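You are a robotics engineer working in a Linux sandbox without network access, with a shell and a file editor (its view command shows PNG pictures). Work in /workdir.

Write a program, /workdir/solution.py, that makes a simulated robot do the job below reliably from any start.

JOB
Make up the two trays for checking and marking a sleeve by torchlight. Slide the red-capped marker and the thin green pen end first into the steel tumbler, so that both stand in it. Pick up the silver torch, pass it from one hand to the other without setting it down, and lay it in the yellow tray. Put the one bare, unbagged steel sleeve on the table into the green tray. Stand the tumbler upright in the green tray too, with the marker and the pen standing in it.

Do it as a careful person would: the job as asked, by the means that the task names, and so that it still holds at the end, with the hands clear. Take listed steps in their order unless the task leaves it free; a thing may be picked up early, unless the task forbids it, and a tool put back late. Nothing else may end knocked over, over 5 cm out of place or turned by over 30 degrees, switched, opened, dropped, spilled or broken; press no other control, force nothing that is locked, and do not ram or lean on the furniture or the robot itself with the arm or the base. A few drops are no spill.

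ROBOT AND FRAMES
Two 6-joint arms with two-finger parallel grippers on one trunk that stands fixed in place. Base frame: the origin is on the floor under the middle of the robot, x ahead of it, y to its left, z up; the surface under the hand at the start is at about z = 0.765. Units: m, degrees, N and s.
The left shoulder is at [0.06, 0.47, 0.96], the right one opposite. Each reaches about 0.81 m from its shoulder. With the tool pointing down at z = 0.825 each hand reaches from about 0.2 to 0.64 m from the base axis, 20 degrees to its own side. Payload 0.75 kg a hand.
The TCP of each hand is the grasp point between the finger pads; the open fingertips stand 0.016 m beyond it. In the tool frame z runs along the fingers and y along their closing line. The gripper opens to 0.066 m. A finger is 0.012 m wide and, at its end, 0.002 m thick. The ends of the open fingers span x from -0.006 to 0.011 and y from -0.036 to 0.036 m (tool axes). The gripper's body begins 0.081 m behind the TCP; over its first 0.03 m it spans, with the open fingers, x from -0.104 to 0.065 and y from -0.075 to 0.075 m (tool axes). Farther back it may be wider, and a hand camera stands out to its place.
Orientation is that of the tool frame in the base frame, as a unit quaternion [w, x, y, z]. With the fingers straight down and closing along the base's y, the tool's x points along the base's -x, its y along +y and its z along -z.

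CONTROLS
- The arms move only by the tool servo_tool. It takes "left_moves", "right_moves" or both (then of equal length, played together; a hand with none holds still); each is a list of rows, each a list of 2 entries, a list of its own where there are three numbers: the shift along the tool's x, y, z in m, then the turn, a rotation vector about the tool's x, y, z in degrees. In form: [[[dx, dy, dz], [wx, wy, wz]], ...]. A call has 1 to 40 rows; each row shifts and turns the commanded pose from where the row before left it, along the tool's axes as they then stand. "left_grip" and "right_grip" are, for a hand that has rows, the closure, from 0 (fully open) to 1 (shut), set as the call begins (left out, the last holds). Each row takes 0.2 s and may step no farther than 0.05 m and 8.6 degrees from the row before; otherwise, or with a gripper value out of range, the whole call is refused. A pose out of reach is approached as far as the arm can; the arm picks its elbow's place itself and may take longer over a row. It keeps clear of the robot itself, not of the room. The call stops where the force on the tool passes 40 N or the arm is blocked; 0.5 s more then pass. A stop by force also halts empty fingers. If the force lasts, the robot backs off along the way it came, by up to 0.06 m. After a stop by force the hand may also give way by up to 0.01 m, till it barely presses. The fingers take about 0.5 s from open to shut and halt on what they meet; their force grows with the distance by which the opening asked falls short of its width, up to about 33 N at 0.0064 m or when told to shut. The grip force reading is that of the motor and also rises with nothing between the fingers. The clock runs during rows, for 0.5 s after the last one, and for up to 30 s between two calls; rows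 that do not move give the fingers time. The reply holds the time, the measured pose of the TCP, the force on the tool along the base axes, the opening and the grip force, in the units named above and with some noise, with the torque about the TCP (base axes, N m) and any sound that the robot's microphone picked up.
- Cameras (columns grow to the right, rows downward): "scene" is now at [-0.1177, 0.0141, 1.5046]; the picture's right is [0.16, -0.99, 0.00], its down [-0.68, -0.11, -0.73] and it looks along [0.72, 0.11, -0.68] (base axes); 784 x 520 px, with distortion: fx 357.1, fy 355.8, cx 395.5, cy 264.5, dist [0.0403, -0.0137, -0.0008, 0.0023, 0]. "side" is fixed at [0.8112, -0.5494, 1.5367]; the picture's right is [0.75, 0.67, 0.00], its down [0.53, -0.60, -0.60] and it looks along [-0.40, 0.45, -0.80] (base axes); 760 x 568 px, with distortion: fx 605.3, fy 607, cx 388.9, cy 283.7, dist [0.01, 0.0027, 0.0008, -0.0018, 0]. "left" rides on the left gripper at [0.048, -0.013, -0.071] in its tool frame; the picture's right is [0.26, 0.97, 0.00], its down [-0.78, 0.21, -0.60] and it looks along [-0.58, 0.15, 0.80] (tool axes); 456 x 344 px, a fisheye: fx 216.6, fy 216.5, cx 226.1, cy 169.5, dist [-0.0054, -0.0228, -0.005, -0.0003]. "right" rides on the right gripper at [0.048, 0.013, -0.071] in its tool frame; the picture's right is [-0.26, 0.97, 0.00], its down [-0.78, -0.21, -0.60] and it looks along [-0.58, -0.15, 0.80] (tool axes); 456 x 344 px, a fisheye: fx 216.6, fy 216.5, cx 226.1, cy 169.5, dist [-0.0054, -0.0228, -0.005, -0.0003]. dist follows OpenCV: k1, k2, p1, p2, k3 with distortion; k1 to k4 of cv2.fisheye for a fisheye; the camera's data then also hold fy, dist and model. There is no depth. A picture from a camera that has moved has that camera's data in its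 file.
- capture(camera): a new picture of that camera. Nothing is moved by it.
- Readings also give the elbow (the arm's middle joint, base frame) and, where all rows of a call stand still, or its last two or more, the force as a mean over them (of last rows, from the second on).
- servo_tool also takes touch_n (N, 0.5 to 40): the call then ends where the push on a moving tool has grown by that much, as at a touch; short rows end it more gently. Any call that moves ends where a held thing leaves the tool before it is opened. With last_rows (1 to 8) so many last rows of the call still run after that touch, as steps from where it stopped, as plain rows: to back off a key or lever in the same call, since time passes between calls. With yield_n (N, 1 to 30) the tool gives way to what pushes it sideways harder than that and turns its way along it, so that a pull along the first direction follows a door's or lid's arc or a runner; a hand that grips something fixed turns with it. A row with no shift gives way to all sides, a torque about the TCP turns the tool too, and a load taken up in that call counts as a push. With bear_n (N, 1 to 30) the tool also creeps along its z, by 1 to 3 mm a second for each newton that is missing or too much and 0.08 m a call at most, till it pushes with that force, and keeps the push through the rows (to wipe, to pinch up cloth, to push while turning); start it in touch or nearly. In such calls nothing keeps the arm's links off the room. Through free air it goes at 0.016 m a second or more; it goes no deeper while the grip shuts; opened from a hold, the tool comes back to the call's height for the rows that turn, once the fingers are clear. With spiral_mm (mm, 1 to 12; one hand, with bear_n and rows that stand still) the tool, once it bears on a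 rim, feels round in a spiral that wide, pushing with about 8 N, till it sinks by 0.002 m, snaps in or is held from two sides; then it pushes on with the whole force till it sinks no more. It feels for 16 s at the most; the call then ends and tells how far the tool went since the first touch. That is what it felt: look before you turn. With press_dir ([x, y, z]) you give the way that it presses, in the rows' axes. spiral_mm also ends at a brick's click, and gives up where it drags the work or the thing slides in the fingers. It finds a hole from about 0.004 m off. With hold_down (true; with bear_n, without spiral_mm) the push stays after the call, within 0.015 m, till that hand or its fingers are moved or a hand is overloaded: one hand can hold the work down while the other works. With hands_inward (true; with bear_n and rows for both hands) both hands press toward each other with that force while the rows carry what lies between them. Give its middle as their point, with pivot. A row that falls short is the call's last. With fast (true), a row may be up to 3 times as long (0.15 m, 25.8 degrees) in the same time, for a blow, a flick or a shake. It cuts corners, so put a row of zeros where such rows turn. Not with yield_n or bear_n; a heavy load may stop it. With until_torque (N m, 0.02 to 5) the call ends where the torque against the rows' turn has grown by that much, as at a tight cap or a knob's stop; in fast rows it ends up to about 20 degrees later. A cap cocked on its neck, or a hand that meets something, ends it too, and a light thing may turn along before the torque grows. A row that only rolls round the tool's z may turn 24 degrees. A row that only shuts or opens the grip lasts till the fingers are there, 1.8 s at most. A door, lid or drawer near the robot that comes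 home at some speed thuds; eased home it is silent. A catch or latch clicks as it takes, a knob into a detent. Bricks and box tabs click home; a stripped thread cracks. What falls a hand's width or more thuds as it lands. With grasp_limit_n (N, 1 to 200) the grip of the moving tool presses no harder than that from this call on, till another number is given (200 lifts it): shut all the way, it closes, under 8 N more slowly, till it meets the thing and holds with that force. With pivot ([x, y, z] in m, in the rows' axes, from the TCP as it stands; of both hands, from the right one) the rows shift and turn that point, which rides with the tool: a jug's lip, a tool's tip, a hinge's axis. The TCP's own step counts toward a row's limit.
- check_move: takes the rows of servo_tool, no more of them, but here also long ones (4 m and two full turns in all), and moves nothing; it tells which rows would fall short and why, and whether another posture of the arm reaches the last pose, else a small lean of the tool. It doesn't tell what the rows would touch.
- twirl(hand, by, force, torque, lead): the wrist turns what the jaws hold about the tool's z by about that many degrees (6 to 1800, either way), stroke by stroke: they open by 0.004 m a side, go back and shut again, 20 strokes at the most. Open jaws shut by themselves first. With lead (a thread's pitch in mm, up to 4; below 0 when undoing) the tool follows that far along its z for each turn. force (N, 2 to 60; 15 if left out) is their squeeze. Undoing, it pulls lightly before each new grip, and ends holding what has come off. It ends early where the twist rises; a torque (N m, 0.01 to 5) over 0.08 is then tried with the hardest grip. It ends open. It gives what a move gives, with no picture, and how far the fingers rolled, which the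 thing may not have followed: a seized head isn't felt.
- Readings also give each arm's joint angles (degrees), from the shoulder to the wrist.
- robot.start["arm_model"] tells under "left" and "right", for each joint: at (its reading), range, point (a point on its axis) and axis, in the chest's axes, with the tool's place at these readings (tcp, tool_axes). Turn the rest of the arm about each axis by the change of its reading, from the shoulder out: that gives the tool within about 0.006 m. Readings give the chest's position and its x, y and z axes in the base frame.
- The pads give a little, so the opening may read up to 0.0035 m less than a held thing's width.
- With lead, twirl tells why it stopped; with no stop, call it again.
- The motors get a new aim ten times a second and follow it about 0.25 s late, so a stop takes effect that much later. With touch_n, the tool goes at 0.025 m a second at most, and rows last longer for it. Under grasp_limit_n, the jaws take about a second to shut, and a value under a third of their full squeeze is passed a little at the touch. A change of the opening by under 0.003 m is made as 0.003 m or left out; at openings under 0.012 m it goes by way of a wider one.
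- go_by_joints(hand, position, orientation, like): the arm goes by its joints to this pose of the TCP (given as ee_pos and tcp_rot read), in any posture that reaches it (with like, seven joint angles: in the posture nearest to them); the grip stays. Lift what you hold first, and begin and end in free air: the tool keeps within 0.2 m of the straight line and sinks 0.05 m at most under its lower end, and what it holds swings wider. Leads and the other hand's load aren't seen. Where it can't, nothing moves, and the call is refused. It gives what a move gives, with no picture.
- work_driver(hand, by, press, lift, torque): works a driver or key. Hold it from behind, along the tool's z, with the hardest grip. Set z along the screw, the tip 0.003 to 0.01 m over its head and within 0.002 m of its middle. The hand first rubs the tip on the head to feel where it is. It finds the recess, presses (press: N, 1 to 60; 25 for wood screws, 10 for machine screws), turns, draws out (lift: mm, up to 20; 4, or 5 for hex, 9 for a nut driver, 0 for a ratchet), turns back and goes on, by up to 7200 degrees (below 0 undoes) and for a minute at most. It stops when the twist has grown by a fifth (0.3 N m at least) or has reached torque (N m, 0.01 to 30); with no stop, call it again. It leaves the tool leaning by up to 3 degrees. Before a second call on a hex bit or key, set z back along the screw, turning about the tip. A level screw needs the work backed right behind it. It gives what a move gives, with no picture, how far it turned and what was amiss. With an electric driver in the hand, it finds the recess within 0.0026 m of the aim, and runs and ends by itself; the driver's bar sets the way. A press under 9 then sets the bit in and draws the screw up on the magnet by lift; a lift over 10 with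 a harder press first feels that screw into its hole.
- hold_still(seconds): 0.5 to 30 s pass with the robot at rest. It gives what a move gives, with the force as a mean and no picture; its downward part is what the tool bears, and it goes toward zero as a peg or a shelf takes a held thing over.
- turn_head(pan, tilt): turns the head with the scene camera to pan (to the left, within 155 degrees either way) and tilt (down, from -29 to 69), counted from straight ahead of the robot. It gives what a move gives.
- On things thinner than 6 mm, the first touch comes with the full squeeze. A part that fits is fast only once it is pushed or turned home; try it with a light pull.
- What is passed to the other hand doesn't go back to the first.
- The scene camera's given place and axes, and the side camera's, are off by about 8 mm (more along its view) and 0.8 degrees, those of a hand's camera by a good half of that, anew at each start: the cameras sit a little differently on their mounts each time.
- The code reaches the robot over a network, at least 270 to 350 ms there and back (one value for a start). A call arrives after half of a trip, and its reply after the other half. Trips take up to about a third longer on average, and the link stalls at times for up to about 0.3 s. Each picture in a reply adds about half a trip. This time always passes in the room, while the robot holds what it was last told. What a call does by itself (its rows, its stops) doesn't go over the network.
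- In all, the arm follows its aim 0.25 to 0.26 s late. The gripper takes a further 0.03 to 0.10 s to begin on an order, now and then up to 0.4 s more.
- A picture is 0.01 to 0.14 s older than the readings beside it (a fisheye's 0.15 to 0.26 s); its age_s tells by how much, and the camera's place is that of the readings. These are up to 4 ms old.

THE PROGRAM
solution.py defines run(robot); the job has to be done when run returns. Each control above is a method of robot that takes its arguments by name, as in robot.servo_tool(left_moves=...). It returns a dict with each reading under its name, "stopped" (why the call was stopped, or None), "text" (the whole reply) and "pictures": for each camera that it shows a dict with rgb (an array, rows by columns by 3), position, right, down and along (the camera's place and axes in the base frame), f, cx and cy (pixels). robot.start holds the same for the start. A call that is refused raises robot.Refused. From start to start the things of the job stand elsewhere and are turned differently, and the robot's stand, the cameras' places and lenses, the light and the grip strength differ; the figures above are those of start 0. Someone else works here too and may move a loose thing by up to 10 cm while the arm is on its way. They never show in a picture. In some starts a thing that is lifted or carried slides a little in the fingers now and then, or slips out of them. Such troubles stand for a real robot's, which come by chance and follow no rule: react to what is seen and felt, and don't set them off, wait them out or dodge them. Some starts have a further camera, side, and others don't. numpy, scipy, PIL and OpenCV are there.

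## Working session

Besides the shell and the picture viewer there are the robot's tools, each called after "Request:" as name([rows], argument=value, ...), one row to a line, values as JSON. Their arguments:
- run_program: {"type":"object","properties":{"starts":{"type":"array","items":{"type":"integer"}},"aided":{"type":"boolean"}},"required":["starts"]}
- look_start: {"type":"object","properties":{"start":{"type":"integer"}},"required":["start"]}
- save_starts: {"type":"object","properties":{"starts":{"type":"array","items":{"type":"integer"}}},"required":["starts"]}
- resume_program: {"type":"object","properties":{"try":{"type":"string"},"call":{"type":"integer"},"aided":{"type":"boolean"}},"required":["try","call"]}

Start 0 reads:
time_s: 0.0
left_ee_pos: [0.3461, 0.0767, 1.0362]
left_tcp_rot: [-0.004, 0.0, 1.0, 0.006]
left_contact_force: [0.4, -1.5, 1.1]
left_wrist_torque: [0.02, -0.01, 0.02]
left_grip_width: 0.0661
left_grasp_force: 0.1
left_joint angles: [54.0, 27.5, 0.0, 55.3, 0.0, 98.0, 53.9]
left_elbow: [0.1731, 0.3149, 1.1981]
right_ee_pos: [0.2969, -0.1923, 1.091]
right_tcp_rot: [-0.004, -0.001, 1.0, -0.003]
right_contact_force: [-0.4, -0.6, -0.5]
right_wrist_torque: [0.0, 0.01, -0.01]
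right_grip_width: 0.0661
right_grasp_force: 0.0
right_joint angles: [49.5, 1.8, 0.0, 82.0, 0.1, 96.8, 49.3]
right_elbow: [0.105, -0.418, 1.2579]
chest position: [0.0001, -0.0001, 0.9601]
chest axes: [[1.0, 0.0, 0.0], [0.0, 1.0, 0.0], [0.0, 0.0, 1.0]]
head pan, tilt: [9.0, 43.1]
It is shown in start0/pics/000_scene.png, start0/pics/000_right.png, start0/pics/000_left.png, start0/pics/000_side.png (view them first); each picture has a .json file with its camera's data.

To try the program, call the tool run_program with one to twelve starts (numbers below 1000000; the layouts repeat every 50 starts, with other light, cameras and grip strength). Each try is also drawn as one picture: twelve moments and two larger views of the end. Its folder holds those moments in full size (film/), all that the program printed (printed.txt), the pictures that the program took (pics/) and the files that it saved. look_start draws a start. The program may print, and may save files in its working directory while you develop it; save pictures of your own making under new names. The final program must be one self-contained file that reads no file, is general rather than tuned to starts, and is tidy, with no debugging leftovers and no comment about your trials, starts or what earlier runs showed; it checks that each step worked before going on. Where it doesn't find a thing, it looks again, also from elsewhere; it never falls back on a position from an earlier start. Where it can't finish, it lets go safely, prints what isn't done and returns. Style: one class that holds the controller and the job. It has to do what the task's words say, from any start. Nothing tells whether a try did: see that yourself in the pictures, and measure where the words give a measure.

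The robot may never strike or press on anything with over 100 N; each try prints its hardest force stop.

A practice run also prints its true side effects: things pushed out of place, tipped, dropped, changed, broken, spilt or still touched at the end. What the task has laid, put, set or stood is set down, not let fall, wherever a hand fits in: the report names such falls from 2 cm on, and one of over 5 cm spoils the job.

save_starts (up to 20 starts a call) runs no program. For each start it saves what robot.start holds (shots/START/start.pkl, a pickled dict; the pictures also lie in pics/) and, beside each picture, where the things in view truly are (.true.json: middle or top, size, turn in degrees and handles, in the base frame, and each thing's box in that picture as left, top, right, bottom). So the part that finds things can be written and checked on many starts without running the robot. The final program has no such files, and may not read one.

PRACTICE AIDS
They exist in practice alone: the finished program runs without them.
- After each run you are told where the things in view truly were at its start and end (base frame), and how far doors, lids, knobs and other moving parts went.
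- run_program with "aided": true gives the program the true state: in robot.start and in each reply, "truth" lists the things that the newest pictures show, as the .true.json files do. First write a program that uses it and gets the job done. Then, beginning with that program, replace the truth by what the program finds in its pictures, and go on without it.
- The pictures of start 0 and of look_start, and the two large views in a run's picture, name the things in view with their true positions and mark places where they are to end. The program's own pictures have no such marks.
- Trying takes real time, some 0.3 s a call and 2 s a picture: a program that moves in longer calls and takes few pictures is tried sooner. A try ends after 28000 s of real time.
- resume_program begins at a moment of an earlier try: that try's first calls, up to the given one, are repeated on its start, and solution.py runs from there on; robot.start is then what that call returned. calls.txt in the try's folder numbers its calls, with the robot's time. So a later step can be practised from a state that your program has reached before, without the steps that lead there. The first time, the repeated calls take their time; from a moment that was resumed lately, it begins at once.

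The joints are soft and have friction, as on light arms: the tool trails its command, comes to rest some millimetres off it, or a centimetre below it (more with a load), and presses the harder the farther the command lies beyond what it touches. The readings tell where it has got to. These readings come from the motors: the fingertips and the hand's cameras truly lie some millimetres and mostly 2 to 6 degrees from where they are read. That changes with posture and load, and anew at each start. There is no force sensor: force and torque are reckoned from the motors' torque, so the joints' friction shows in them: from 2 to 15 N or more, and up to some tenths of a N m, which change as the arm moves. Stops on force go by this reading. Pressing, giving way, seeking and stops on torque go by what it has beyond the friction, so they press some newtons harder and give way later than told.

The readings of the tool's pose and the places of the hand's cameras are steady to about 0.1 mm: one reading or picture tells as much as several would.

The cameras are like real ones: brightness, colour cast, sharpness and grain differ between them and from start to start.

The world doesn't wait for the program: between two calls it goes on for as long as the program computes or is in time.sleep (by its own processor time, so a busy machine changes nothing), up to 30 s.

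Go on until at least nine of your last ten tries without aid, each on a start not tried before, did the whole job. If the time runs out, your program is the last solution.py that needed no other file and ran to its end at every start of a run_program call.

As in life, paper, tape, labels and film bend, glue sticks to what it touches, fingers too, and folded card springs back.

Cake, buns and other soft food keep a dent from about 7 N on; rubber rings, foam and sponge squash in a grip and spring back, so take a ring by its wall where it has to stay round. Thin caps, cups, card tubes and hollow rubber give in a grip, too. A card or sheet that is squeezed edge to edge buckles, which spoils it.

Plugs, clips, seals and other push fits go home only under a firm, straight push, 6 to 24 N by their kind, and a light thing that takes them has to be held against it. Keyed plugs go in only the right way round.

```bash
cd /workdir; ls -laR . | head -60; nproc; free -g; python3 -c "import sys, numpy, scipy, cv2, PIL; print(sys.version, numpy.__version__, scipy.__version__, cv2.__version__)"; pip list 2>/dev/null | head -60
```

```text
.:
total 16
drwxr-xr-x  4 agent agent 4096 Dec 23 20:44 .
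drwxr-xr-x 22 root  root  4096 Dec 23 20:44 ..
drwxr-xr-x  2 agent agent 4096 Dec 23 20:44 pics
drwxr-xr-x  3 agent agent 4096 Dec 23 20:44 start0

./pics:
total 8
drwxr-xr-x 2 agent agent 4096 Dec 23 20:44 .
drwxr-xr-x 4 agent agent 4096 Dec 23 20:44 ..

./start0:
total 12
drwxr-xr-x 3 agent agent 4096 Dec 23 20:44 .
drwxr-xr-x 4 agent agent 4096 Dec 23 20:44 ..
drwxr-xr-x 2 agent agent 4096 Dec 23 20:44 pics

./start0/pics:
total 1548
drwxr-xr-x 2 agent agent   4096 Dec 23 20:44 .
drwxr-xr-x 3 agent agent   4096 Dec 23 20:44 ..
-rw-r--r-- 1 agent agent    274 Jan  1  1970 000_left.json
-rw-r--r-- 1 agent agent 246112 Jan  1  1970 000_left.png
-rw-r--r-- 1 agent agent    279 Jan  1  1970 000_right.json
-rw-r--r-- 1 agent agent 228314 Jan  1  1970 000_right.png
-rw-r--r-- 1 agent agent    277 Jan  1  1970 000_scene.json
-rw-r--r-- 1 agent agent 520963 Jan  1  1970 000_scene.png
-rw-r--r-- 1 agent agent    272 Jan  1  1970 000_side.json
-rw-r--r-- 1 agent agent 555201 Jan  1  1970 000_side.png
2
               total        used        free      shared  buff/cache   available
Mem:               3           0           3           0           0           3
Swap:              0           0           0
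3.13.15 (main, Aug  5 2026, 12:25:43) [GCC 15.3.0] 2.3.5 1.16.1 4.12.0
```

View /workdir/start0/pics/000_scene.png

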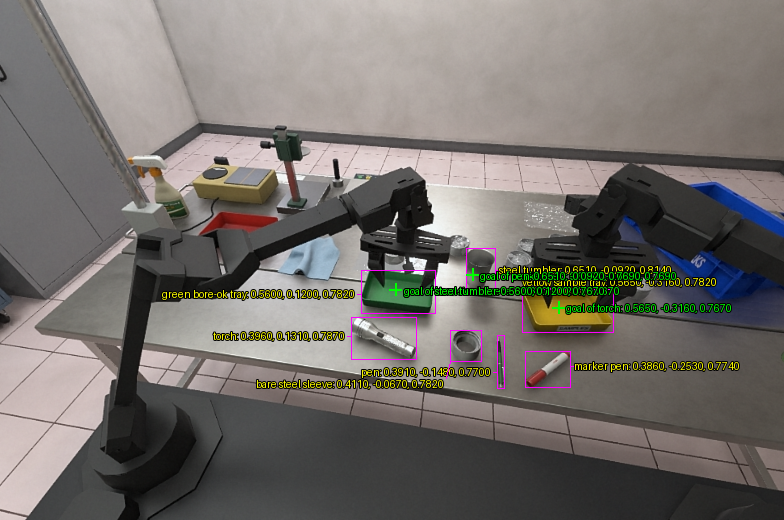

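View /workdir/start0/pics/000_side.png

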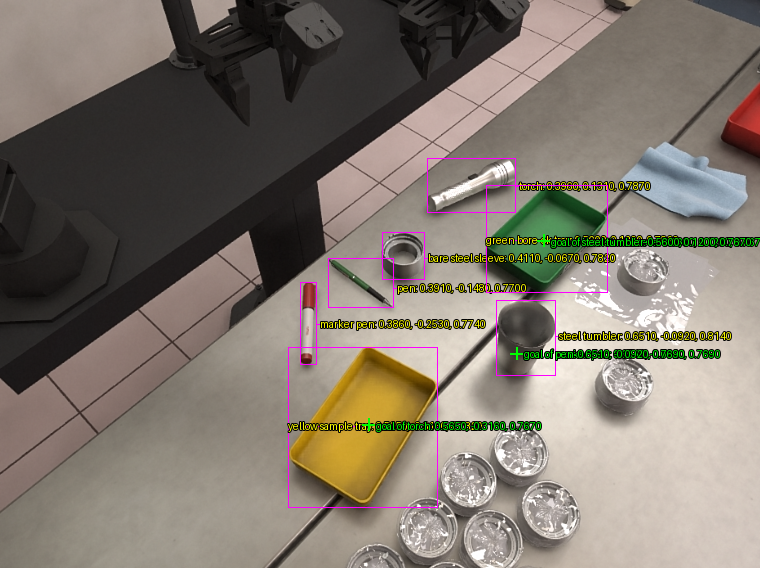

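View /workdir/start0/pics/000_left.png

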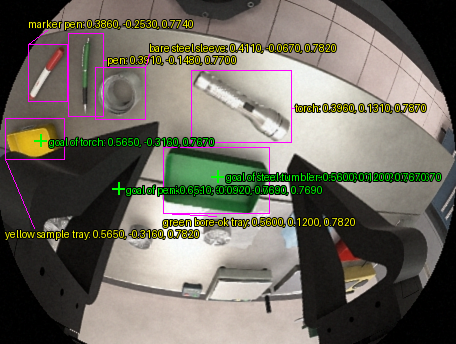

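View /workdir/start0/pics/000_right.png

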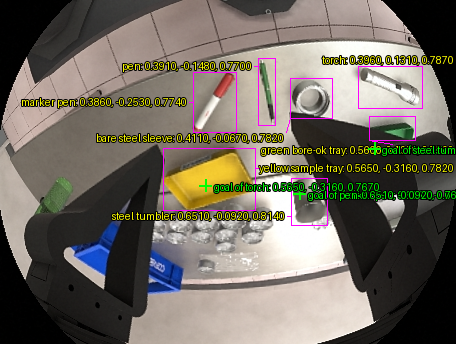

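Request:
save_starts(starts=[0,1,2,3,4,5,6,7,8,9,10,11,12,13,14,15,16,17,18,19])

```text
shots/0: start.pkl, pics/000_scene.true.json, pics/000_right.true.json, pics/000_left.true.json, pics/000_side.true.json
shots/1: start.pkl, pics/000_scene.true.json, pics/000_right.true.json, pics/000_left.true.json, pics/000_side.true.json
shots/2: start.pkl, pics/000_scene.true.json, pics/000_right.true.json, pics/000_left.true.json, pics/000_side.true.json
shots/3: start.pkl, pics/000_scene.true.json, pics/000_right.true.json, pics/000_left.true.json, pics/000_side.true.json
shots/4: start.pkl, pics/000_scene.true.json, pics/000_right.true.json, pics/000_left.true.json, pics/000_side.true.json
shots/5: start.pkl, pics/000_scene.true.json, pics/000_right.true.json, pics/000_left.true.json, pics/000_side.true.json
shots/6: start.pkl, pics/000_scene.true.json, pics/000_right.true.json, pics/000_left.true.json, pics/000_side.true.json
shots/7: start.pkl, pics/000_scene.true.json, pics/000_right.true.json, pics/000_left.true.json, pics/000_side.true.json
shots/8: start.pkl, pics/000_scene.true.json, pics/000_right.true.json, pics/000_left.true.json, pics/000_side.true.json
shots/9: start.pkl, pics/000_scene.true.json, pics/000_right.true.json, pics/000_left.true.json, pics/000_side.true.json
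shots/10: start.pkl, pics/000_scene.true.json, pics/000_right.true.json, pics/000_left.true.json, pics/000_side.true.json
shots/11: start.pkl, pics/000_scene.true.json, pics/000_right.true.json, pics/000_left.true.json, pics/000_side.true.json
shots/12: start.pkl, pics/000_scene.true.json, pics/000_right.true.json, pics/000_left.true.json, pics/000_side.true.json
shots/13: start.pkl, pics/000_scene.true.json, pics/000_right.true.json, pics/000_left.true.json, pics/000_side.true.json
shots/14: start.pkl, pics/000_scene.true.json, pics/000_right.true.json, pics/000_left.true.json, pics/000_side.true.json
shots/15: start.pkl, pics/000_scene.true.json, pics/000_right.true.json, pics/000_left.true.json, pics/000_side.true.json
shots/16: start.pkl, pics/000_scene.true.json, pics/000_right.true.json, pics/000_left.true.json, pics/000_side.true.json
shots/17: start.pkl, pics/000_scene.true.json, pics/000_right.true.json, pics/000_left.true.json, pics/000_side.true.json
shots/18: start.pkl, pics/000_scene.true.json, pics/000_right.true.json, pics/000_left.true.json, pics/000_side.true.json
shots/19: start.pkl, pics/000_scene.true.json, pics/000_right.true.json, pics/000_left.true.json, pics/000_side.true.json
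```

```bash
cd /workdir; cat start0/pics/*.json; ls shots shots/0 shots/0/pics; which gcc g++ cc; python3 -c "import matplotlib" ; python3 -c "import sklearn"; python3 -c "import torch"; python3 -c "import numba"; python3 -c "import mujoco"
```

```text
{"position": [0.2988, 0.0627, 1.1077], "right": [-0.2543, 0.967, 0.0142], "down": [0.7801, 0.1964, 0.594], "along": [0.5717, 0.1621, -0.8044], "f": 216.6, "cx": 226.1, "cy": 169.5, "fy": 216.5, "dist": [-0.0054, -0.0228, -0.005, -0.0003], "model": "fisheye", "age_s": 0.222}{"position": [0.2493, -0.1791, 1.1631], "right": [0.2556, 0.9668, -0.0059], "down": [0.7791, -0.2023, 0.5934], "along": [0.5725, -0.1563, -0.8049], "f": 216.6, "cx": 226.1, "cy": 169.5, "fy": 216.5, "dist": [-0.0054, -0.0228, -0.005, -0.0003], "model": "fisheye", "age_s": 0.186}{"position": [-0.1177, 0.0141, 1.5046], "right": [0.1565, -0.9877, 0.0], "down": [-0.675, -0.1069, -0.7301], "along": [0.7211, 0.1142, -0.6834], "f": 357.1, "cx": 395.5, "cy": 264.5, "fy": 355.8, "dist": [0.0403, -0.0137, -0.0008, 0.0023, 0], "model": "radial", "age_s": 0.112}{"position": [0.8112, -0.5494, 1.5367], "right": [0.7452, 0.6668, 0.0], "down": [0.5342, -0.5969, -0.5986], "along": [-0.3992, 0.4461, -0.801], "f": 605.3, "cx": 388.9, "cy": 283.7, "fy": 607.0, "dist": [0.01, 0.0027, 0.0008, -0.0018, 0], "model": "radial", "age_s": 0.11}shots:
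0
1
10
11
12
13
14
15
16
17
18
19
2
3
4
5
6
7
8
9

shots/0:
pics
start.pkl

shots/0/pics:
000_left.json
000_left.png
000_left.true.json
000_right.json
000_right.png
000_right.true.json
000_scene.json
000_scene.png
000_scene.true.json
000_side.json
000_side.png
000_side.true.jsonwhich: no gcc in (/usr/local/sbin:/usr/local/bin:/usr/sbin:/usr/bin:/sbin:/bin)
which: no g++ in (/usr/local/sbin:/usr/local/bin:/usr/sbin:/usr/bin:/sbin:/bin)
which: no cc in (/usr/local/sbin:/usr/local/bin:/usr/sbin:/usr/bin:/sbin:/bin)
Traceback (most recent call last):
  File "<string>", line 1, in <module>
    import matplotlib
ModuleNotFoundError: No module named 'matplotlib'
Traceback (most recent call last):
  File "<string>", line 1, in <module>
    import sklearn
ModuleNotFoundError: No module named 'sklearn'
Traceback (most recent call last):
  File "<string>", line 1, in <module>
    import torch
ModuleNotFoundError: No module named 'torch'
Traceback (most recent call last):
  File "<string>", line 1, in <module>
    import numba
ModuleNotFoundError: No module named 'numba'
```

```bash
cd /workdir; cat shots/0/pics/000_scene.true.json; echo; python3 -c "
import pickle, pprint
s=pickle.load(open('shots/0/start.pkl','rb'))
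for k,v in s.items():
    if k=='pictures':
        for c,p in v.items(): print(c,{a:(b if a!='rgb' else b.shape) for a,b in p.items()})
    else: print(k, pprint.pformat(v,width=200))
"
```

```text
{"time_s": 0.0, "things": [{"name": "marker pen", "centre": [0.386, -0.253, 0.774], "size": [0.135, 0.02, 0.018], "yaw": 135.0, "tilt": 0, "foot_top_z": [0.765, 0.783], "box": [525, 351, 570, 387]}, {"name": "tumbler", "top": [0.651, -0.092, 0.769], "size": [0.038, 0.038], "yaw": -68.0}, {"name": "pen", "centre": [0.391, -0.148, 0.77], "size": [0.142, 0.012, 0.01], "yaw": 0.0, "tilt": 0, "foot_top_z": [0.765, 0.775], "box": [497, 335, 504, 388]}, {"name": "torch", "centre": [0.396, 0.131, 0.787], "size": [0.167, 0.044, 0.044], "yaw": 70.0, "tilt": 0, "foot_top_z": [0.765, 0.809], "handles": [[0.389, 0.109, 0.783]], "box": [351, 317, 416, 359]}, {"name": "yellow sample tray", "top": [0.565, -0.316, 0.767], "size": [0.17, 0.1], "yaw": -79.0}, {"name": "bare steel sleeve", "centre": [0.411, -0.067, 0.782], "size": [0.068, 0.068, 0.035], "yaw": -111.0, "tilt": 0, "foot_top_z": [0.765, 0.8], "box": [450, 330, 481, 361]}, {"name": "green bore-ok tray", "top": [0.56, 0.12, 0.767], "size": [0.17, 0.1], "yaw": 90.0}, {"name": "steel tumbler", "centre": [0.651, -0.092, 0.814], "size": [0.076, 0.074, 0.097], "yaw": -68.0, "tilt": 0, "foot_top_z": [0.765, 0.862], "box": [466, 248, 495, 289]}, {"name": "green bore-ok tray", "centre": [0.56, 0.12, 0.782], "size": [0.19, 0.12, 0.035], "yaw": 90.0, "tilt": 0, "foot_top_z": [0.765, 0.8], "box": [361, 270, 435, 313]}, {"name": "yellow sample tray", "centre": [0.565, -0.316, 0.782], "size": [0.19, 0.12, 0.035], "yaw": -79.0, "tilt": 0, "foot_top_z": [0.765, 0.8], "box": [522, 289, 613, 332]}]}
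stopped None
text ('time_s: 0.0\n'
 'left_ee_pos: [0.3461, 0.0767, 1.0362]\n'
 'left_tcp_rot: [-0.004, 0.0, 1.0, 0.006]\n'
 'left_contact_force: [0.4, -1.5, 1.1]\n'
 'left_wrist_torque: [0.02, -0.01, 0.02]\n'
 'left_grip_width: 0.0661\n'
 'left_grasp_force: 0.1\n'
 'left_joint angles: [54.0, 27.5, 0.0, 55.3, 0.0, 98.0, 53.9]\n'
 'left_elbow: [0.1731, 0.3149, 1.1981]\n'
 'right_ee_pos: [0.2969, -0.1923, 1.091]\n'
 'right_tcp_rot: [-0.004, -0.001, 1.0, -0.003]\n'
 'right_contact_force: [-0.4, -0.6, -0.5]\n'
 'right_wrist_torque: [0.0, 0.01, -0.01]\n'
 'right_grip_width: 0.0661\n'
 'right_grasp_force: 0.0\n'
 'right_joint angles: [49.5, 1.8, 0.0, 82.0, 0.1, 96.8, 49.3]\n'
 'right_elbow: [0.105, -0.418, 1.2579]\n'
 'chest position: [0.0001, -0.0001, 0.9601]\n'
 'chest axes: [[1.0, 0.0, 0.0], [0.0, 1.0, 0.0], [0.0, 0.0, 1.0]]\n'
 'head pan, tilt: [9.0, 43.1]')
time_s 0.0
left_ee_pos [0.3461, 0.0767, 1.0362]
left_tcp_rot [-0.004, 0.0, 1.0, 0.006]
left_contact_force [0.4, -1.5, 1.1]
left_wrist_torque [0.02, -0.01, 0.02]
left_grip_width 0.0661
left_grasp_force 0.1
left_joint angles [54.0, 27.5, 0.0, 55.3, 0.0, 98.0, 53.9]
left_elbow [0.1731, 0.3149, 1.1981]
right_ee_pos [0.2969, -0.1923, 1.091]
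right_tcp_rot [-0.004, -0.001, 1.0, -0.003]
right_contact_force [-0.4, -0.6, -0.5]
right_wrist_torque [0.0, 0.01, -0.01]
right_grip_width 0.0661
right_grasp_force 0.0
right_joint angles [49.5, 1.8, 0.0, 82.0, 0.1, 96.8, 49.3]
right_elbow [0.105, -0.418, 1.2579]
chest position [0.0001, -0.0001, 0.9601]
chest axes [[1.0, 0.0, 0.0], [0.0, 1.0, 0.0], [0.0, 0.0, 1.0]]
head pan, tilt [9.0, 43.1]
scene {'position': array([-0.1177,  0.0141,  1.5046]), 'right': array([ 0.1565, -0.9877,  0.    ]), 'down': array([-0.675 , -0.1069, -0.7301]), 'along': array([ 0.7211,  0.1142, -0.6834]), 'f': 357.1, 'cx': 395.5, 'cy': 264.5, 'fy': 355.8, 'dist': array([ 0.0403, -0.0137, -0.0008,  0.0023,  0.    ]), 'model': 'radial', 'age_s': 0.112, 'rgb': (520, 784, 3)}
right {'position': array([ 0.2493, -0.1791,  1.1631]), 'right': array([ 0.2556,  0.9668, -0.0059]), 'down': array([ 0.7791, -0.2023,  0.5934]), 'along': array([ 0.5725, -0.1563, -0.8049]), 'f': 216.6, 'cx': 226.1, 'cy': 169.5, 'fy': 216.5, 'dist': array([-0.0054, -0.0228, -0.005 , -0.0003]), 'model': 'fisheye', 'age_s': 0.186, 'rgb': (344, 456, 3)}
left {'position': array([0.2988, 0.0627, 1.1077]), 'right': array([-0.2543,  0.967 ,  0.0142]), 'down': array([0.7801, 0.1964, 0.594 ]), 'along': array([ 0.5717,  0.1621, -0.8044]), 'f': 216.6, 'cx': 226.1, 'cy': 169.5, 'fy': 216.5, 'dist': array([-0.0054, -0.0228, -0.005 , -0.0003]), 'model': 'fisheye', 'age_s': 0.222, 'rgb': (344, 456, 3)}
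side {'position': array([ 0.8112, -0.5494,  1.5367]), 'right': array([0.7452, 0.6668, 0.    ]), 'down': array([ 0.5342, -0.5969, -0.5986]), 'along': array([-0.3992,  0.4461, -0.801 ]), 'f': 605.3, 'cx': 388.9, 'cy': 283.7, 'fy': 607.0, 'dist': array([ 0.01  ,  0.0027,  0.0008, -0.0018,  0.    ]), 'model': 'radial', 'age_s': 0.11, 'rgb': (568, 760, 3)}
arm_model {'left': {'at': [53.98, 27.54, 0.0, 55.32, 0.0, 98.0, 53.9],
          'axis': [[0.0, 0.0, -1.0], [0.8088, 0.5881, 0.0], [0.0, 0.0, 0.0], [0.8088, 0.5881, 0.0], [-0.5835, 0.8025, -0.1244], [0.8088, 0.5881, -0.0001], [0.0088, -0.012, 0.9999]],
          'point': [[0.06, 0.47, -0.048], [0.06, 0.47, 0.0], [0.06, 0.47, 0.0], [0.1726, 0.3151, 0.2385], [0.2893, 0.1546, 0.2634], [0.3477, 0.0744, 0.2758], [0.3468, 0.0756, 0.1711]],
          'range': [[-175.0, 175.0], [-104.0, 70.0], [0.0, 0.0], [2.0, 178.0], [-175.0, 175.0], [-105.0, 126.0], [-175.0, 175.0]],
          'slides': [False, False, False, False, False, False, False],
          'tcp': [0.346, 0.0768, 0.0761],
          'tool_axes': [[-1.0, 0.0005, 0.008], [0.0005, 0.9999, 0.012], [-0.008, 0.012, -0.9999]]},
 'right': {'at': [49.47, 1.76, 0.0, 81.96, 0.11, 96.81, 49.34],
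           'axis': [[0.0, 0.0, 1.0], [-0.76, 0.6499, 0.0], [0.0, 0.0, 0.0], [-0.76, 0.6499, 0.0], [0.646, 0.7555, 0.1093], [-0.7602, 0.6497, 0.0019], [-0.0074, -0.0058, -1.0]],
           'point': [[0.06, -0.47, -0.0481], [0.06, -0.47, 0.0], [0.06, -0.47, 0.0], [0.1047, -0.4178, 0.298], [0.2339, -0.2667, 0.3199], [0.2985, -0.1911, 0.3308], [0.2977, -0.1917, 0.2261]],
           'range': [[-175.0, 175.0], [-104.0, 70.0], [0.0, 0.0], [2.0, 178.0], [-175.0, 175.0], [-105.0, 126.0], [-175.0, 175.0]],
           'slides': [False, False, False, False, False, False, False],
           'tcp': [0.2971, -0.1923, 0.1311],
           'tool_axes': [[-1.0, -0.0015, 0.0067], [-0.0016, 1.0, -0.0058], [-0.0066, -0.0058, -1.0]]}}
```

Request:
save_starts(starts=[20,21,22,23,24,25,26,27,28,29,30,31,32,33,34,35,36,37,38,39])

```text
shots/20: start.pkl, pics/000_scene.true.json, pics/000_right.true.json, pics/000_left.true.json, pics/000_side.true.json
shots/21: start.pkl, pics/000_scene.true.json, pics/000_right.true.json, pics/000_left.true.json, pics/000_side.true.json
shots/22: start.pkl, pics/000_scene.true.json, pics/000_right.true.json, pics/000_left.true.json, pics/000_side.true.json
shots/23: start.pkl, pics/000_scene.true.json, pics/000_right.true.json, pics/000_left.true.json, pics/000_side.true.json
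shots/24: start.pkl, pics/000_scene.true.json, pics/000_right.true.json, pics/000_left.true.json, pics/000_side.true.json
shots/25: start.pkl, pics/000_scene.true.json, pics/000_right.true.json, pics/000_left.true.json, pics/000_side.true.json
shots/26: start.pkl, pics/000_scene.true.json, pics/000_right.true.json, pics/000_left.true.json, pics/000_side.true.json
shots/27: start.pkl, pics/000_scene.true.json, pics/000_right.true.json, pics/000_left.true.json, pics/000_side.true.json
shots/28: start.pkl, pics/000_scene.true.json, pics/000_right.true.json, pics/000_left.true.json, pics/000_side.true.json
shots/29: start.pkl, pics/000_scene.true.json, pics/000_right.true.json, pics/000_left.true.json, pics/000_side.true.json
shots/30: start.pkl, pics/000_scene.true.json, pics/000_right.true.json, pics/000_left.true.json, pics/000_side.true.json
shots/31: start.pkl, pics/000_scene.true.json, pics/000_right.true.json, pics/000_left.true.json, pics/000_side.true.json
shots/32: start.pkl, pics/000_scene.true.json, pics/000_right.true.json, pics/000_left.true.json, pics/000_side.true.json
shots/33: start.pkl, pics/000_scene.true.json, pics/000_right.true.json, pics/000_left.true.json, pics/000_side.true.json
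shots/34: start.pkl, pics/000_scene.true.json, pics/000_right.true.json, pics/000_left.true.json, pics/000_side.true.json
shots/35: start.pkl, pics/000_scene.true.json, pics/000_right.true.json, pics/000_left.true.json, pics/000_side.true.json
shots/36: start.pkl, pics/000_scene.true.json, pics/000_right.true.json, pics/000_left.true.json, pics/000_side.true.json
shots/37: start.pkl, pics/000_scene.true.json, pics/000_right.true.json, pics/000_left.true.json, pics/000_side.true.json
shots/38: start.pkl, pics/000_scene.true.json, pics/000_right.true.json, pics/000_left.true.json, pics/000_side.true.json
shots/39: start.pkl, pics/000_scene.true.json, pics/000_right.true.json, pics/000_left.true.json, pics/000_side.true.json
```

```bash
cd /workdir; cat > tab.py <<'E'
import json,pickle,glob,os
for s in range(40):
    st=pickle.load(open(f'shots/{s}/start.pkl','rb'))
    th={}
    for f in glob.glob(f'shots/{s}/pics/*.true.json'):
        for t in json.load(open(f))['things']:
            if 'centre' in t: th[t['name']]=t
    out=f"{s:2d} "
    for n in ['marker pen','pen','torch','bare steel sleeve','steel tumbler','green bore-ok tray','yellow sample tray']:
        t=th.get(n)
        out+= f"{n[:3]}({t['centre'][0]:.2f},{t['centre'][1]:+.2f},{t['yaw']:+4.0f}) " if t else f'{n} none '
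    print(out, th['pen']['foot_top_z'][0], list(st['pictures'])[3:], set(th)-set(['marker pen','pen','torch','bare steel sleeve','steel tumbler','green bore-ok tray','yellow sample tray']) or '')
for s in range(40):
    st=pickle.load(open(f'shots/{s}/start.pkl','rb'))
    th={}
    for f in glob.glob(f'shots/{s}/pics/*.true.json'):
        for t in json.load(open(f))['things']:
            if 'centre' in t: th[t['name']]=t
    print(s,[th[n]['size'] for n in ['marker pen','pen','torch','bare steel sleeve','steel tumbler','green bore-ok tray','yellow sample tray'] if n in th], st['left_ee_pos'],st['right_ee_pos'],st['head pan, tilt'])
E
python3 tab.py
```

```text
 0 mar(0.39,-0.25,+135) pen(0.39,-0.15,  +0) tor(0.40,+0.13, +70) bar(0.41,-0.07,-111) ste(0.65,-0.09, -68) gre(0.56,+0.12, +90) yel(0.56,-0.32, -79)  0.765 ['side'] 
 1 mar(0.42,-0.16, +90) pen(0.37,-0.20, -96) tor(0.40,+0.19,-145) bar(0.35,-0.01,+165) ste(0.53,+0.05,+100) gre(0.56,+0.22, +90) yel(0.51,-0.17, -89)  0.765 ['side'] 
 2 mar(0.49,-0.18,+114) pen(0.37,-0.06,+105) tor(0.45,+0.23,+155) bar(0.46,+0.04, +99) ste(0.61,+0.12, +83) gre(0.61,+0.27, +90) yel(0.62,-0.15, +90)  0.765 ['side'] {'bagged steel sleeve'}
 3 mar(0.40,-0.27, -81) pen(0.34,-0.21, +91) tor(0.37,+0.10, -18) bar(0.38,-0.07, +65) ste(0.60,-0.09,+110) gre(0.56,+0.12, +90) yel(0.53,-0.28,+103)  0.765 ['side'] 
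 4 mar(0.44,-0.16, -58) pen(0.41,-0.08,  +0) tor(0.38,+0.23,+161) bar(0.38,+0.00, -15) ste(0.56,+0.04,-165) gre(0.56,+0.22, +90) yel(0.57,-0.20, +90)  0.765 ['side'] 
 5 mar(0.41,-0.12, +84) pen(0.35,-0.25,-154) tor(0.41,+0.20,-137) bar(0.50,+0.01,+156) ste(0.61,+0.06,-134) gre(0.56,+0.22, +90) yel(0.52,-0.22, +94)  0.765 ['side'] {'bagged steel sleeve'}
 6 mar(0.42,-0.23,-107) pen(0.34,-0.14, +75) tor(0.38,+0.17, -66) bar(0.33,+0.03, +94) ste(0.46,+0.01, -36) gre(0.56,+0.21, +93) yel(0.55,-0.17, +74)  0.765 ['side'] {'milky bag', 'light blue rag', 'bagged steel sleeve'}
 7 mar(0.46,-0.14, +79) pen(0.34,-0.16,-131) tor(0.45,+0.20, -98) bar(0.46,-0.01, +39) ste(0.61,-0.06,+175) gre(0.56,+0.22, +90) yel(0.58,-0.21, -92)  0.765 ['side'] {'milky bag', 'bagged steel sleeve'}
 8 mar(0.41,-0.25, -91) pen(0.39,-0.13, -20) tor(0.36,+0.16, +41) bar(0.36,-0.03,+159) ste(0.52,+0.00,-158) gre(0.54,+0.16, +91) yel(0.52,-0.28, -75)  0.765 ['side'] {'bagged steel sleeve'}
 9 mar(0.46,-0.12, -81) pen(0.39,-0.21, +77) tor(0.43,+0.23,-137) bar(0.41,+0.06,+125) ste(0.55,+0.08,-100) gre(0.58,+0.25, -88) yel(0.60,-0.13,-176)  0.765 ['side'] {'milky bag', 'light blue rag', 'bagged steel sleeve'}
10 mar(0.46,-0.19, +71) pen(0.39,-0.20,-108) tor(0.36,+0.17, -31) bar(0.44,-0.06,+175) ste(0.52,+0.05,+116) gre(0.56,+0.22, +90) yel(0.57,-0.20, +90)  0.765 ['side'] 
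11 mar(0.40,-0.24, +95) pen(0.35,-0.10, +82) tor(0.36,+0.23, -70) bar(0.38,+0.04, +57) ste(0.55,+0.04, -92) gre(0.54,+0.24, +79) yel(0.55,-0.17,+115)  0.765 ['side'] {'bagged steel sleeve'}
12 mar(0.47,-0.17, +85) pen(0.39,-0.28,  -8) tor(0.43,+0.20, +84) bar(0.36,-0.02, -26) ste(0.61,+0.04,+143) gre(0.56,+0.22, +90) yel(0.57,-0.20, +90)  0.765 ['side'] {'bagged steel sleeve'}
13 mar(0.38,-0.06,+112) pen(0.34,-0.21,-116) tor(0.36,+0.28, -36) bar(0.43,+0.08,-102) ste(0.55,+0.09, -90) gre(0.56,+0.27, +90) yel(0.54,-0.13, -71)  0.765 ['side'] {'bagged steel sleeve'}
14 mar(0.44,-0.16,-124) pen(0.34,-0.19, -96) tor(0.41,+0.20, +61) bar(0.36,+0.05, +33) ste(0.58,+0.01, -41) gre(0.56,+0.22, +90) yel(0.57,-0.20, +90)  0.765 ['side'] {'milky bag', 'bagged steel sleeve'}
15 mar(0.48,-0.14, +81) pen(0.34,-0.07,+125) tor(0.39,+0.24,  -8) bar(0.37,+0.07,+139) ste(0.58,+0.04, -79) gre(0.55,+0.22, -89) yel(0.57,-0.15, +90)  0.765 ['side'] {'milky bag', 'bagged steel sleeve'}
16 mar(0.40,-0.11,-175) pen(0.38,-0.21, +97) tor(0.36,+0.14,-144) bar(0.41,-0.03, -46) ste(0.59,+0.02,-117) gre(0.56,+0.22, +90) yel(0.56,-0.23, -88)  0.765 ['side'] 
17 mar(0.42,-0.27,-104) pen(0.32,-0.18, -72) tor(0.40,+0.21, +78) bar(0.36,-0.01, -36) ste(0.58,+0.06,-108) gre(0.55,+0.24, +83) yel(0.54,-0.18, +83)  0.765 ['side'] {'bagged steel sleeve'}
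18 mar(0.46,-0.19,-101) pen(0.34,-0.10, +60) tor(0.43,+0.20,-111) bar(0.40,+0.03, -27) ste(0.60,+0.04, +13) gre(0.56,+0.22, +90) yel(0.57,-0.20, +90)  0.765 ['side'] {'milky bag', 'bagged steel sleeve'}
19 mar(0.46,-0.14, +97) pen(0.40,-0.23, -81) tor(0.44,+0.23, +64) bar(0.41,+0.03,+163) ste(0.54,-0.03,+110) gre(0.59,+0.17,+103) yel(0.62,-0.20, +90)  0.765 ['side'] {'bagged steel sleeve'}
20 mar(0.40,-0.18, +89) pen(0.46,-0.21,-112) tor(0.39,+0.23, -56) bar(0.43,-0.00,-173) ste(0.60,-0.01,-155) gre(0.56,+0.22, +90) yel(0.57,-0.20, +90)  0.765 ['side'] {'bagged steel sleeve'}
21 mar(0.36,-0.23, -88) pen(0.52,-0.27, +84) tor(0.42,+0.10,+102) bar(0.48,-0.12,  -7) ste(0.64,-0.07,  +0) gre(0.60,+0.12, -87) yel(0.62,-0.25, +90)  0.765 ['side'] 
22 mar(0.40,-0.07,+168) pen(0.36,-0.19, -85) tor(0.38,+0.19, +47) bar(0.34,+0.04, -52) ste(0.57,+0.00,-122) gre(0.55,+0.23, +83) yel(0.57,-0.22, +88)  0.765 ['side'] 
23 mar(0.33,-0.20, -79) pen(0.46,-0.17, -80) tor(0.40,+0.21, +46) bar(0.41,-0.01, +68) ste(0.58,-0.04,+175) gre(0.56,+0.22, +90) yel(0.57,-0.20, +90)  0.765 ['side'] {'milky bag', 'bagged steel sleeve'}
24 mar(0.51,-0.22, +71) pen(0.36,-0.24, -88) tor(0.41,+0.19,+115) bar(0.44,-0.02, -68) ste(0.60,+0.03, +98) green bore-ok tray none yellow sample tray none  0.765 ['side'] 
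25 mar(0.47,+0.07, +96) pen(0.36,-0.00, +83) tor(0.41,+0.30, +50) bar(0.34,+0.13, -37) ste(0.65,+0.15, -58) gre(0.56,+0.32, +90) yel(0.53,-0.12,+101)  0.765 ['side'] {'milky bag', 'bagged steel sleeve'}
26 mar(0.45,-0.21, +68) pen(0.33,-0.27, -89) tor(0.32,+0.14, +94) bar(0.38,-0.03,  +7) ste(0.58,+0.02,-131) gre(0.51,+0.20,+174) yel(0.57,-0.20, +90)  0.765 ['side'] 
27 mar(0.47,-0.15, -75) pen(0.36,-0.14, -83) tor(0.34,+0.19,+107) bar(0.38,+0.02, +58) ste(0.58,+0.05, -86) gre(0.55,+0.22, -91) yel(0.57,-0.20, +90)  0.765 ['side'] 
28 mar(0.44,-0.21, -90) pen(0.37,-0.25, -88) tor(0.41,+0.12, +51) bar(0.41,-0.09, -83) ste(0.62,-0.08,  +1) gre(0.61,+0.17, +90) yel(0.61,-0.26, +88)  0.765 ['side'] 
29 mar(0.34,-0.14,-102) pen(0.40,-0.32, +11) tor(0.36,+0.15, +54) bar(0.42,-0.05,+163) ste(0.54,-0.05,-126) gre(0.54,+0.14, -84) yel(0.56,-0.26, +99)  0.765 ['side'] 
30 mar(0.43,-0.28, -95) pen(0.33,-0.16, +74) tor(0.36,+0.20,-177) bar(0.37,+0.03, +60) ste(0.54,+0.03, -40) gre(0.56,+0.22, +90) yel(0.55,-0.22,-108)  0.765 ['side'] 
31 mar(0.47,-0.49, -92) pen(0.36,-0.53,+108) tor(0.35,-0.08,+107) bar(0.35,-0.30, +69) ste(0.63,-0.31, -18) gre(0.53,-0.06, +88) yel(0.57,-0.50, +90)  0.765 ['side'] {'milky bag', 'light blue rag', 'bagged steel sleeve'}
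32 mar(0.42,-0.26, -92) pen(0.32,-0.29, +76) tor(0.38,+0.04,-171) bar(0.35,-0.11,-126) ste(0.65,-0.10,  -4) gre(0.56,+0.12, +90) yel(0.54,-0.28,+107)  0.765 ['side'] {'bagged steel sleeve'}
33 mar(0.43,-0.09, +47) pen(0.35,+0.05,+157) tor(0.41,+0.34,+135) bar(0.35,+0.17,-107) ste(0.65,+0.25, +13) gre(0.56,+0.42, +90) yel(0.57,+0.00, +90)  0.765 ['side'] {'bagged steel sleeve'}
34 mar(0.43,-0.27, +86) pen(0.35,-0.18,+114) tor(0.39,+0.23, -56) bar(0.52,-0.04, -93) ste(0.52,+0.06, +25) gre(0.53,+0.24, +95) yel(0.57,-0.20, +90)  0.765 ['side'] 
35 mar(0.41,-0.27, -82) pen(0.35,-0.24, +71) tor(0.41,+0.12,+111) bar(0.33,-0.03, -60) ste(0.53,-0.07, +10) gre(0.56,+0.17, +90) yel(0.52,-0.27, +81)  0.765 ['side'] {'bagged steel sleeve'}
36 mar(0.42,-0.16, +90) pen(0.34,-0.24,+110) tor(0.36,+0.18, +93) bar(0.39,-0.01,+152) ste(0.49,-0.00, -86) gre(0.55,+0.20, -93) yel(0.51,-0.22, +86)  0.765 ['side'] {'milky bag', 'bagged steel sleeve'}
37 mar(0.41,-0.24,+102) pen(0.34,-0.04, -94) tor(0.37,+0.25, -90) bar(0.41,+0.02, -85) ste(0.57,-0.01, -48) gre(0.55,+0.17, -96) yel(0.53,-0.18, +95)  0.765 ['side'] {'bagged steel sleeve'}
38 mar(0.44,-0.08, +79) pen(0.38,-0.10, +99) tor(0.37,+0.31,-121) bar(0.37,+0.09,-156) ste(0.64,+0.11, -61) gre(0.56,+0.32, +90) yel(0.56,-0.11,+102)  0.765 ['side'] {'bagged steel sleeve'}
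39 mar(0.45,-0.05, -96) pen(0.31,+0.16, -85) tor(0.46,+0.43, -90) bar(0.44,+0.21, +36) ste(0.63,+0.21, -57) gre(0.56,+0.42, +90) yellow sample tray none  0.765 ['side'] {'black bore gauge peg', 'lid', 'green water bottle'}
0 [[0.135, 0.02, 0.018], [0.142, 0.012, 0.01], [0.167, 0.044, 0.044], [0.068, 0.068, 0.035], [0.076, 0.074, 0.097], [0.19, 0.12, 0.035], [0.19, 0.12, 0.035]] [0.3461, 0.0767, 1.0362] [0.2969, -0.1923, 1.091] [9.0, 43.1]
1 [[0.135, 0.02, 0.018], [0.142, 0.012, 0.01], [0.167, 0.044, 0.044], [0.068, 0.068, 0.035], [0.076, 0.074, 0.097], [0.19, 0.12, 0.035], [0.19, 0.12, 0.035]] [0.3258, 0.1387, 1.0262] [0.3258, -0.138, 1.0278] [0.4, 44.0]
2 [[0.135, 0.02, 0.018], [0.142, 0.012, 0.01], [0.167, 0.044, 0.044], [0.068, 0.068, 0.035], [0.076, 0.074, 0.097], [0.19, 0.12, 0.035], [0.19, 0.12, 0.035]] [0.3732, 0.1883, 0.9821] [0.2845, -0.0563, 1.0536] [15.3, 53.6]
3 [[0.135, 0.02, 0.018], [0.142, 0.012, 0.01], [0.167, 0.044, 0.044], [0.068, 0.068, 0.035], [0.076, 0.074, 0.097], [0.19, 0.12, 0.035], [0.19, 0.12, 0.035]] [0.2774, 0.0852, 1.0513] [0.3111, -0.169, 1.0784] [-11.0, 54.2]
4 [[0.135, 0.02, 0.018], [0.142, 0.012, 0.01], [0.167, 0.044, 0.044], [0.068, 0.068, 0.035], [0.076, 0.074, 0.097], [0.19, 0.12, 0.035], [0.19, 0.12, 0.035]] [0.2669, 0.1143, 1.0666] [0.266, -0.1155, 1.0674] [-13.4, 61.9]
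5 [[0.135, 0.02, 0.018], [0.142, 0.012, 0.01], [0.167, 0.044, 0.044], [0.068, 0.068, 0.035], [0.076, 0.074, 0.097], [0.19, 0.12, 0.035], [0.19, 0.12, 0.035]] [0.2642, 0.119, 1.0774] [0.3793, -0.1763, 0.9893] [13.3, 55.3]
6 [[0.135, 0.02, 0.018], [0.142, 0.012, 0.01], [0.167, 0.044, 0.044], [0.068, 0.068, 0.035], [0.076, 0.074, 0.097], [0.19, 0.12, 0.035], [0.19, 0.12, 0.035]] [0.4231, 0.2322, 0.9798] [0.3719, -0.1913, 1.0161] [-13.1, 42.9]
7 [[0.135, 0.02, 0.018], [0.142, 0.012, 0.01], [0.167, 0.044, 0.044], [0.068, 0.068, 0.035], [0.076, 0.074, 0.097], [0.19, 0.12, 0.035], [0.19, 0.12, 0.035]] [0.3762, 0.1836, 1.0011] [0.3686, -0.1973, 1.0412] [-10.8, 47.1]
8 [[0.135, 0.02, 0.018], [0.142, 0.012, 0.01], [0.167, 0.044, 0.044], [0.068, 0.068, 0.035], [0.076, 0.074, 0.097], [0.19, 0.12, 0.035], [0.19, 0.12, 0.035]] [0.3327, 0.1222, 1.0524] [0.3618, -0.2101, 1.019] [0.0, 60.1]
9 [[0.135, 0.02, 0.018], [0.142, 0.012, 0.01], [0.167, 0.044, 0.044], [0.068, 0.068, 0.035], [0.076, 0.074, 0.097], [0.19, 0.12, 0.035], [0.19, 0.12, 0.035]] [0.4628, 0.3172, 0.9947] [0.3352, -0.1144, 1.0216] [16.3, 45.0]
10 [[0.135, 0.02, 0.018], [0.142, 0.012, 0.01], [0.167, 0.044, 0.044], [0.068, 0.068, 0.035], [0.076, 0.074, 0.097], [0.19, 0.12, 0.035], [0.19, 0.12, 0.035]] [0.2748, 0.0928, 1.0613] [0.3388, -0.1027, 1.0375] [-1.0, 50.0]
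11 [[0.135, 0.02, 0.018], [0.142, 0.012, 0.01], [0.167, 0.044, 0.044], [0.068, 0.068, 0.035], [0.076, 0.074, 0.097], [0.19, 0.12, 0.035], [0.19, 0.12, 0.035]] [0.3251, 0.1411, 1.0198] [0.3264, -0.1366, 1.0061] [-0.3, 58.4]
12 [[0.135, 0.02, 0.018], [0.142, 0.012, 0.01], [0.167, 0.044, 0.044], [0.068, 0.068, 0.035], [0.076, 0.074, 0.097], [0.19, 0.12, 0.035], [0.19, 0.12, 0.035]] [0.3339, 0.1192, 1.0439] [0.3718, -0.1915, 1.0286] [-12.8, 53.0]
13 [[0.135, 0.02, 0.018], [0.142, 0.012, 0.01], [0.167, 0.044, 0.044], [0.068, 0.068, 0.035], [0.076, 0.074, 0.097], [0.19, 0.12, 0.035], [0.19, 0.12, 0.035]] [0.3144, 0.1631, 1.0536] [0.3465, -0.0693, 1.0001] [-4.7, 55.4]
14 [[0.135, 0.02, 0.018], [0.142, 0.012, 0.01], [0.167, 0.044, 0.044], [0.068, 0.068, 0.035], [0.076, 0.074, 0.097], [0.19, 0.12, 0.035], [0.19, 0.12, 0.035]] [0.3657, 0.2025, 1.0369] [0.3278, -0.1336, 1.0425] [4.3, 58.5]
15 [[0.135, 0.02, 0.018], [0.142, 0.012, 0.01], [0.167, 0.044, 0.044], [0.068, 0.068, 0.035], [0.076, 0.074, 0.097], [0.19, 0.12, 0.035], [0.19, 0.12, 0.035]] [0.4255, 0.2385, 0.9955] [0.2834, -0.0605, 1.086] [-9.2, 43.3]
16 [[0.135, 0.02, 0.018], [0.142, 0.012, 0.01], [0.167, 0.044, 0.044], [0.068, 0.068, 0.035], [0.076, 0.074, 0.097], [0.19, 0.12, 0.035], [0.19, 0.12, 0.035]] [0.3325, 0.1212, 0.9867] [0.3292, -0.1308, 1.0321] [-5.8, 54.4]
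17 [[0.135, 0.02, 0.018], [0.142, 0.012, 0.01], [0.167, 0.044, 0.044], [0.068, 0.068, 0.035], [0.076, 0.074, 0.097], [0.19, 0.12, 0.035], [0.19, 0.12, 0.035]] [0.3603, 0.2127, 1.0357] [0.2618, -0.1256, 1.0796] [4.9, 46.8]
18 [[0.135, 0.02, 0.018], [0.142, 0.012, 0.01], [0.167, 0.044, 0.044], [0.068, 0.068, 0.035], [0.076, 0.074, 0.097], [0.19, 0.12, 0.035], [0.19, 0.12, 0.035]] [0.3682, 0.1985, 1.0349] [0.3388, -0.102, 0.9965] [5.5, 51.3]
19 [[0.135, 0.02, 0.018], [0.142, 0.012, 0.01], [0.167, 0.044, 0.044], [0.068, 0.068, 0.035], [0.076, 0.074, 0.097], [0.19, 0.12, 0.035], [0.19, 0.12, 0.035]] [0.3227, 0.1469, 1.0505] [0.3847, -0.1629, 0.9863] [8.0, 41.3]
20 [[0.135, 0.02, 0.018], [0.142, 0.012, 0.01], [0.167, 0.044, 0.044], [0.068, 0.068, 0.035], [0.076, 0.074, 0.097], [0.19, 0.12, 0.035], [0.19, 0.12, 0.035]] [0.3258, 0.1392, 1.0094] [0.3763, -0.1805, 0.9915] [11.3, 38.1]
21 [[0.135, 0.02, 0.018], [0.142, 0.012, 0.01], [0.167, 0.044, 0.044], [0.068, 0.068, 0.035], [0.076, 0.074, 0.097], [0.19, 0.12, 0.035], [0.19, 0.12, 0.035]] [0.3486, 0.062, 1.0241] [0.3671, -0.2013, 1.0253] [-3.8, 50.4]
22 [[0.135, 0.02, 0.018], [0.142, 0.012, 0.01], [0.167, 0.044, 0.044], [0.068, 0.068, 0.035], [0.076, 0.074, 0.097], [0.19, 0.12, 0.035], [0.19, 0.12, 0.035]] [0.3256, 0.1389, 1.0158] [0.3215, -0.1489, 1.0507] [-0.5, 53.5]
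23 [[0.135, 0.02, 0.018], [0.142, 0.012, 0.01], [0.167, 0.044, 0.044], [0.068, 0.068, 0.035], [0.076, 0.074, 0.097], [0.19, 0.12, 0.035], [0.19, 0.12, 0.035]] [0.3864, 0.1594, 0.96] [0.3311, -0.1251, 1.0509] [3.0, 55.0]
24 [[0.135, 0.02, 0.018], [0.142, 0.012, 0.01], [0.167, 0.044, 0.044], [0.068, 0.068, 0.035], [0.076, 0.074, 0.097]] [0.2614, 0.1264, 1.0774] [0.2644, -0.1199, 1.0891] [6.9, 45.8]
25 [[0.135, 0.02, 0.018], [0.142, 0.012, 0.01], [0.167, 0.044, 0.044], [0.068, 0.068, 0.035], [0.076, 0.074, 0.097], [0.19, 0.12, 0.035], [0.19, 0.12, 0.035]] [0.3708, 0.2851, 1.0099] [0.3485, -0.062, 1.0037] [18.1, 49.3]
26 [[0.135, 0.02, 0.018], [0.142, 0.012, 0.01], [0.167, 0.044, 0.044], [0.068, 0.068, 0.035], [0.076, 0.074, 0.097], [0.19, 0.12, 0.035], [0.19, 0.12, 0.035]] [0.3388, 0.1016, 0.9853] [0.2705, -0.1047, 1.0688] [-15.9, 57.3]
27 [[0.135, 0.02, 0.018], [0.142, 0.012, 0.01], [0.167, 0.044, 0.044], [0.068, 0.068, 0.035], [0.076, 0.074, 0.097], [0.19, 0.12, 0.035], [0.19, 0.12, 0.035]] [0.2615, 0.1262, 1.0789] [0.2812, -0.0691, 1.0428] [8.5, 48.1]
28 [[0.135, 0.02, 0.018], [0.142, 0.012, 0.01], [0.167, 0.044, 0.044], [0.068, 0.068, 0.035], [0.076, 0.074, 0.097], [0.19, 0.12, 0.035], [0.19, 0.12, 0.035]] [0.339, 0.1024, 0.9818] [0.3517, -0.2261, 0.997] [4.7, 52.6]
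29 [[0.135, 0.02, 0.018], [0.142, 0.012, 0.01], [0.167, 0.044, 0.044], [0.068, 0.068, 0.035], [0.076, 0.074, 0.097], [0.19, 0.12, 0.035], [0.19, 0.12, 0.035]] [0.2828, 0.0645, 1.0889] [0.3217, -0.1477, 1.0082] [0.4, 50.2]
30 [[0.135, 0.02, 0.018], [0.142, 0.012, 0.01], [0.167, 0.044, 0.044], [0.068, 0.068, 0.035], [0.076, 0.074, 0.097], [0.19, 0.12, 0.035], [0.19, 0.12, 0.035]] [0.3321, 0.1223, 1.01] [0.3255, -0.1392, 1.026] [-9.2, 56.4]
31 [[0.135, 0.02, 0.018], [0.142, 0.012, 0.01], [0.167, 0.044, 0.044], [0.068, 0.068, 0.035], [0.076, 0.074, 0.097], [0.19, 0.12, 0.035], [0.19, 0.12, 0.035]] [0.3539, -0.003, 0.9572] [0.2947, -0.4304, 1.0215] [-33.9, 47.4]
32 [[0.135, 0.02, 0.018], [0.142, 0.012, 0.01], [0.167, 0.044, 0.044], [0.068, 0.068, 0.035], [0.076, 0.074, 0.097], [0.19, 0.12, 0.035], [0.19, 0.12, 0.035]] [0.3492, 0.0574, 1.0098] [0.3906, -0.3136, 1.0625] [-20.6, 50.0]
33 [[0.135, 0.02, 0.018], [0.142, 0.012, 0.01], [0.167, 0.044, 0.044], [0.068, 0.068, 0.035], [0.076, 0.074, 0.097], [0.19, 0.12, 0.035], [0.19, 0.12, 0.035]] [0.332, 0.3228, 1.0284] [0.3512, -0.044, 0.9582] [18.3, 47.0]
34 [[0.135, 0.02, 0.018], [0.142, 0.012, 0.01], [0.167, 0.044, 0.044], [0.068, 0.068, 0.035], [0.076, 0.074, 0.097], [0.19, 0.12, 0.035], [0.19, 0.12, 0.035]] [0.3273, 0.1362, 1.0484] [0.2653, -0.1169, 1.0738] [4.2, 48.8]
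35 [[0.135, 0.02, 0.018], [0.142, 0.012, 0.01], [0.167, 0.044, 0.044], [0.068, 0.068, 0.035], [0.076, 0.074, 0.097], [0.19, 0.12, 0.035], [0.19, 0.12, 0.035]] [0.2791, 0.0779, 1.0701] [0.3421, -0.2403, 1.0276] [1.2, 53.2]
36 [[0.135, 0.02, 0.018], [0.142, 0.012, 0.01], [0.167, 0.044, 0.044], [0.068, 0.068, 0.035], [0.076, 0.074, 0.097], [0.19, 0.12, 0.035], [0.19, 0.12, 0.035]] [0.3767, 0.1816, 1.0016] [0.3314, -0.1251, 1.0309] [-6.2, 46.6]
37 [[0.135, 0.02, 0.018], [0.142, 0.012, 0.01], [0.167, 0.044, 0.044], [0.068, 0.068, 0.035], [0.076, 0.074, 0.097], [0.19, 0.12, 0.035], [0.19, 0.12, 0.035]] [0.3181, 0.1564, 1.0294] [0.3398, -0.0996, 0.9933] [-1.5, 53.0]
38 [[0.135, 0.02, 0.018], [0.142, 0.012, 0.01], [0.167, 0.044, 0.044], [0.068, 0.068, 0.035], [0.076, 0.074, 0.097], [0.19, 0.12, 0.035], [0.19, 0.12, 0.035]] [0.3512, 0.2262, 1.0659] [0.3505, -0.0457, 0.9583] [12.1, 47.3]
39 [[0.135, 0.02, 0.018], [0.142, 0.012, 0.01], [0.167, 0.044, 0.044], [0.068, 0.068, 0.035], [0.076, 0.074, 0.097], [0.19, 0.12, 0.035]] [0.3269, 0.3631, 1.0687] [0.4006, -0.5887, 0.9433] [31.7, 59.6]
```

```bash
cd /workdir; mkdir -p v; cat > mont.py <<'E'
import sys,cv2,numpy as np
def mont(files,out,cols,scale=1.0,crop=None):
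    ims=[]
    for f in files:
        im=cv2.imread(f) if isinstance(f,str) else f
        if crop: im=im[crop[1]:crop[3],crop[0]:crop[2]]
        im=cv2.resize(im,None,fx=scale,fy=scale,interpolation=cv2.INTER_AREA if scale<1 else cv2.INTER_CUBIC)
        if isinstance(f,str): cv2.putText(im,'/'.join(f.split('/')[-3:]).replace('pics/',''),(3,12),0,0.4,(0,255,255),1)
        ims.append(im)
    h=max(i.shape[0] for i in ims); w=max(i.shape[1] for i in ims)
    rows=(len(ims)+cols-1)//cols
    M=np.zeros((rows*h,cols*w,3),np.uint8)
    for k,i in enumerate(ims): M[k//cols*h:k//cols*h+i.shape[0],k%cols*w:k%cols*w+i.shape[1]]=i
    cv2.imwrite(out,M)
if __name__=='__main__':
    mont(sys.argv[4:],sys.argv[1],int(sys.argv[2]),float(sys.argv[3]))
E
python3 mont.py v/a.png 2 1.0 shots/{1,2,3,4,5,6}/pics/000_scene.png
```

```text
(no output)
```

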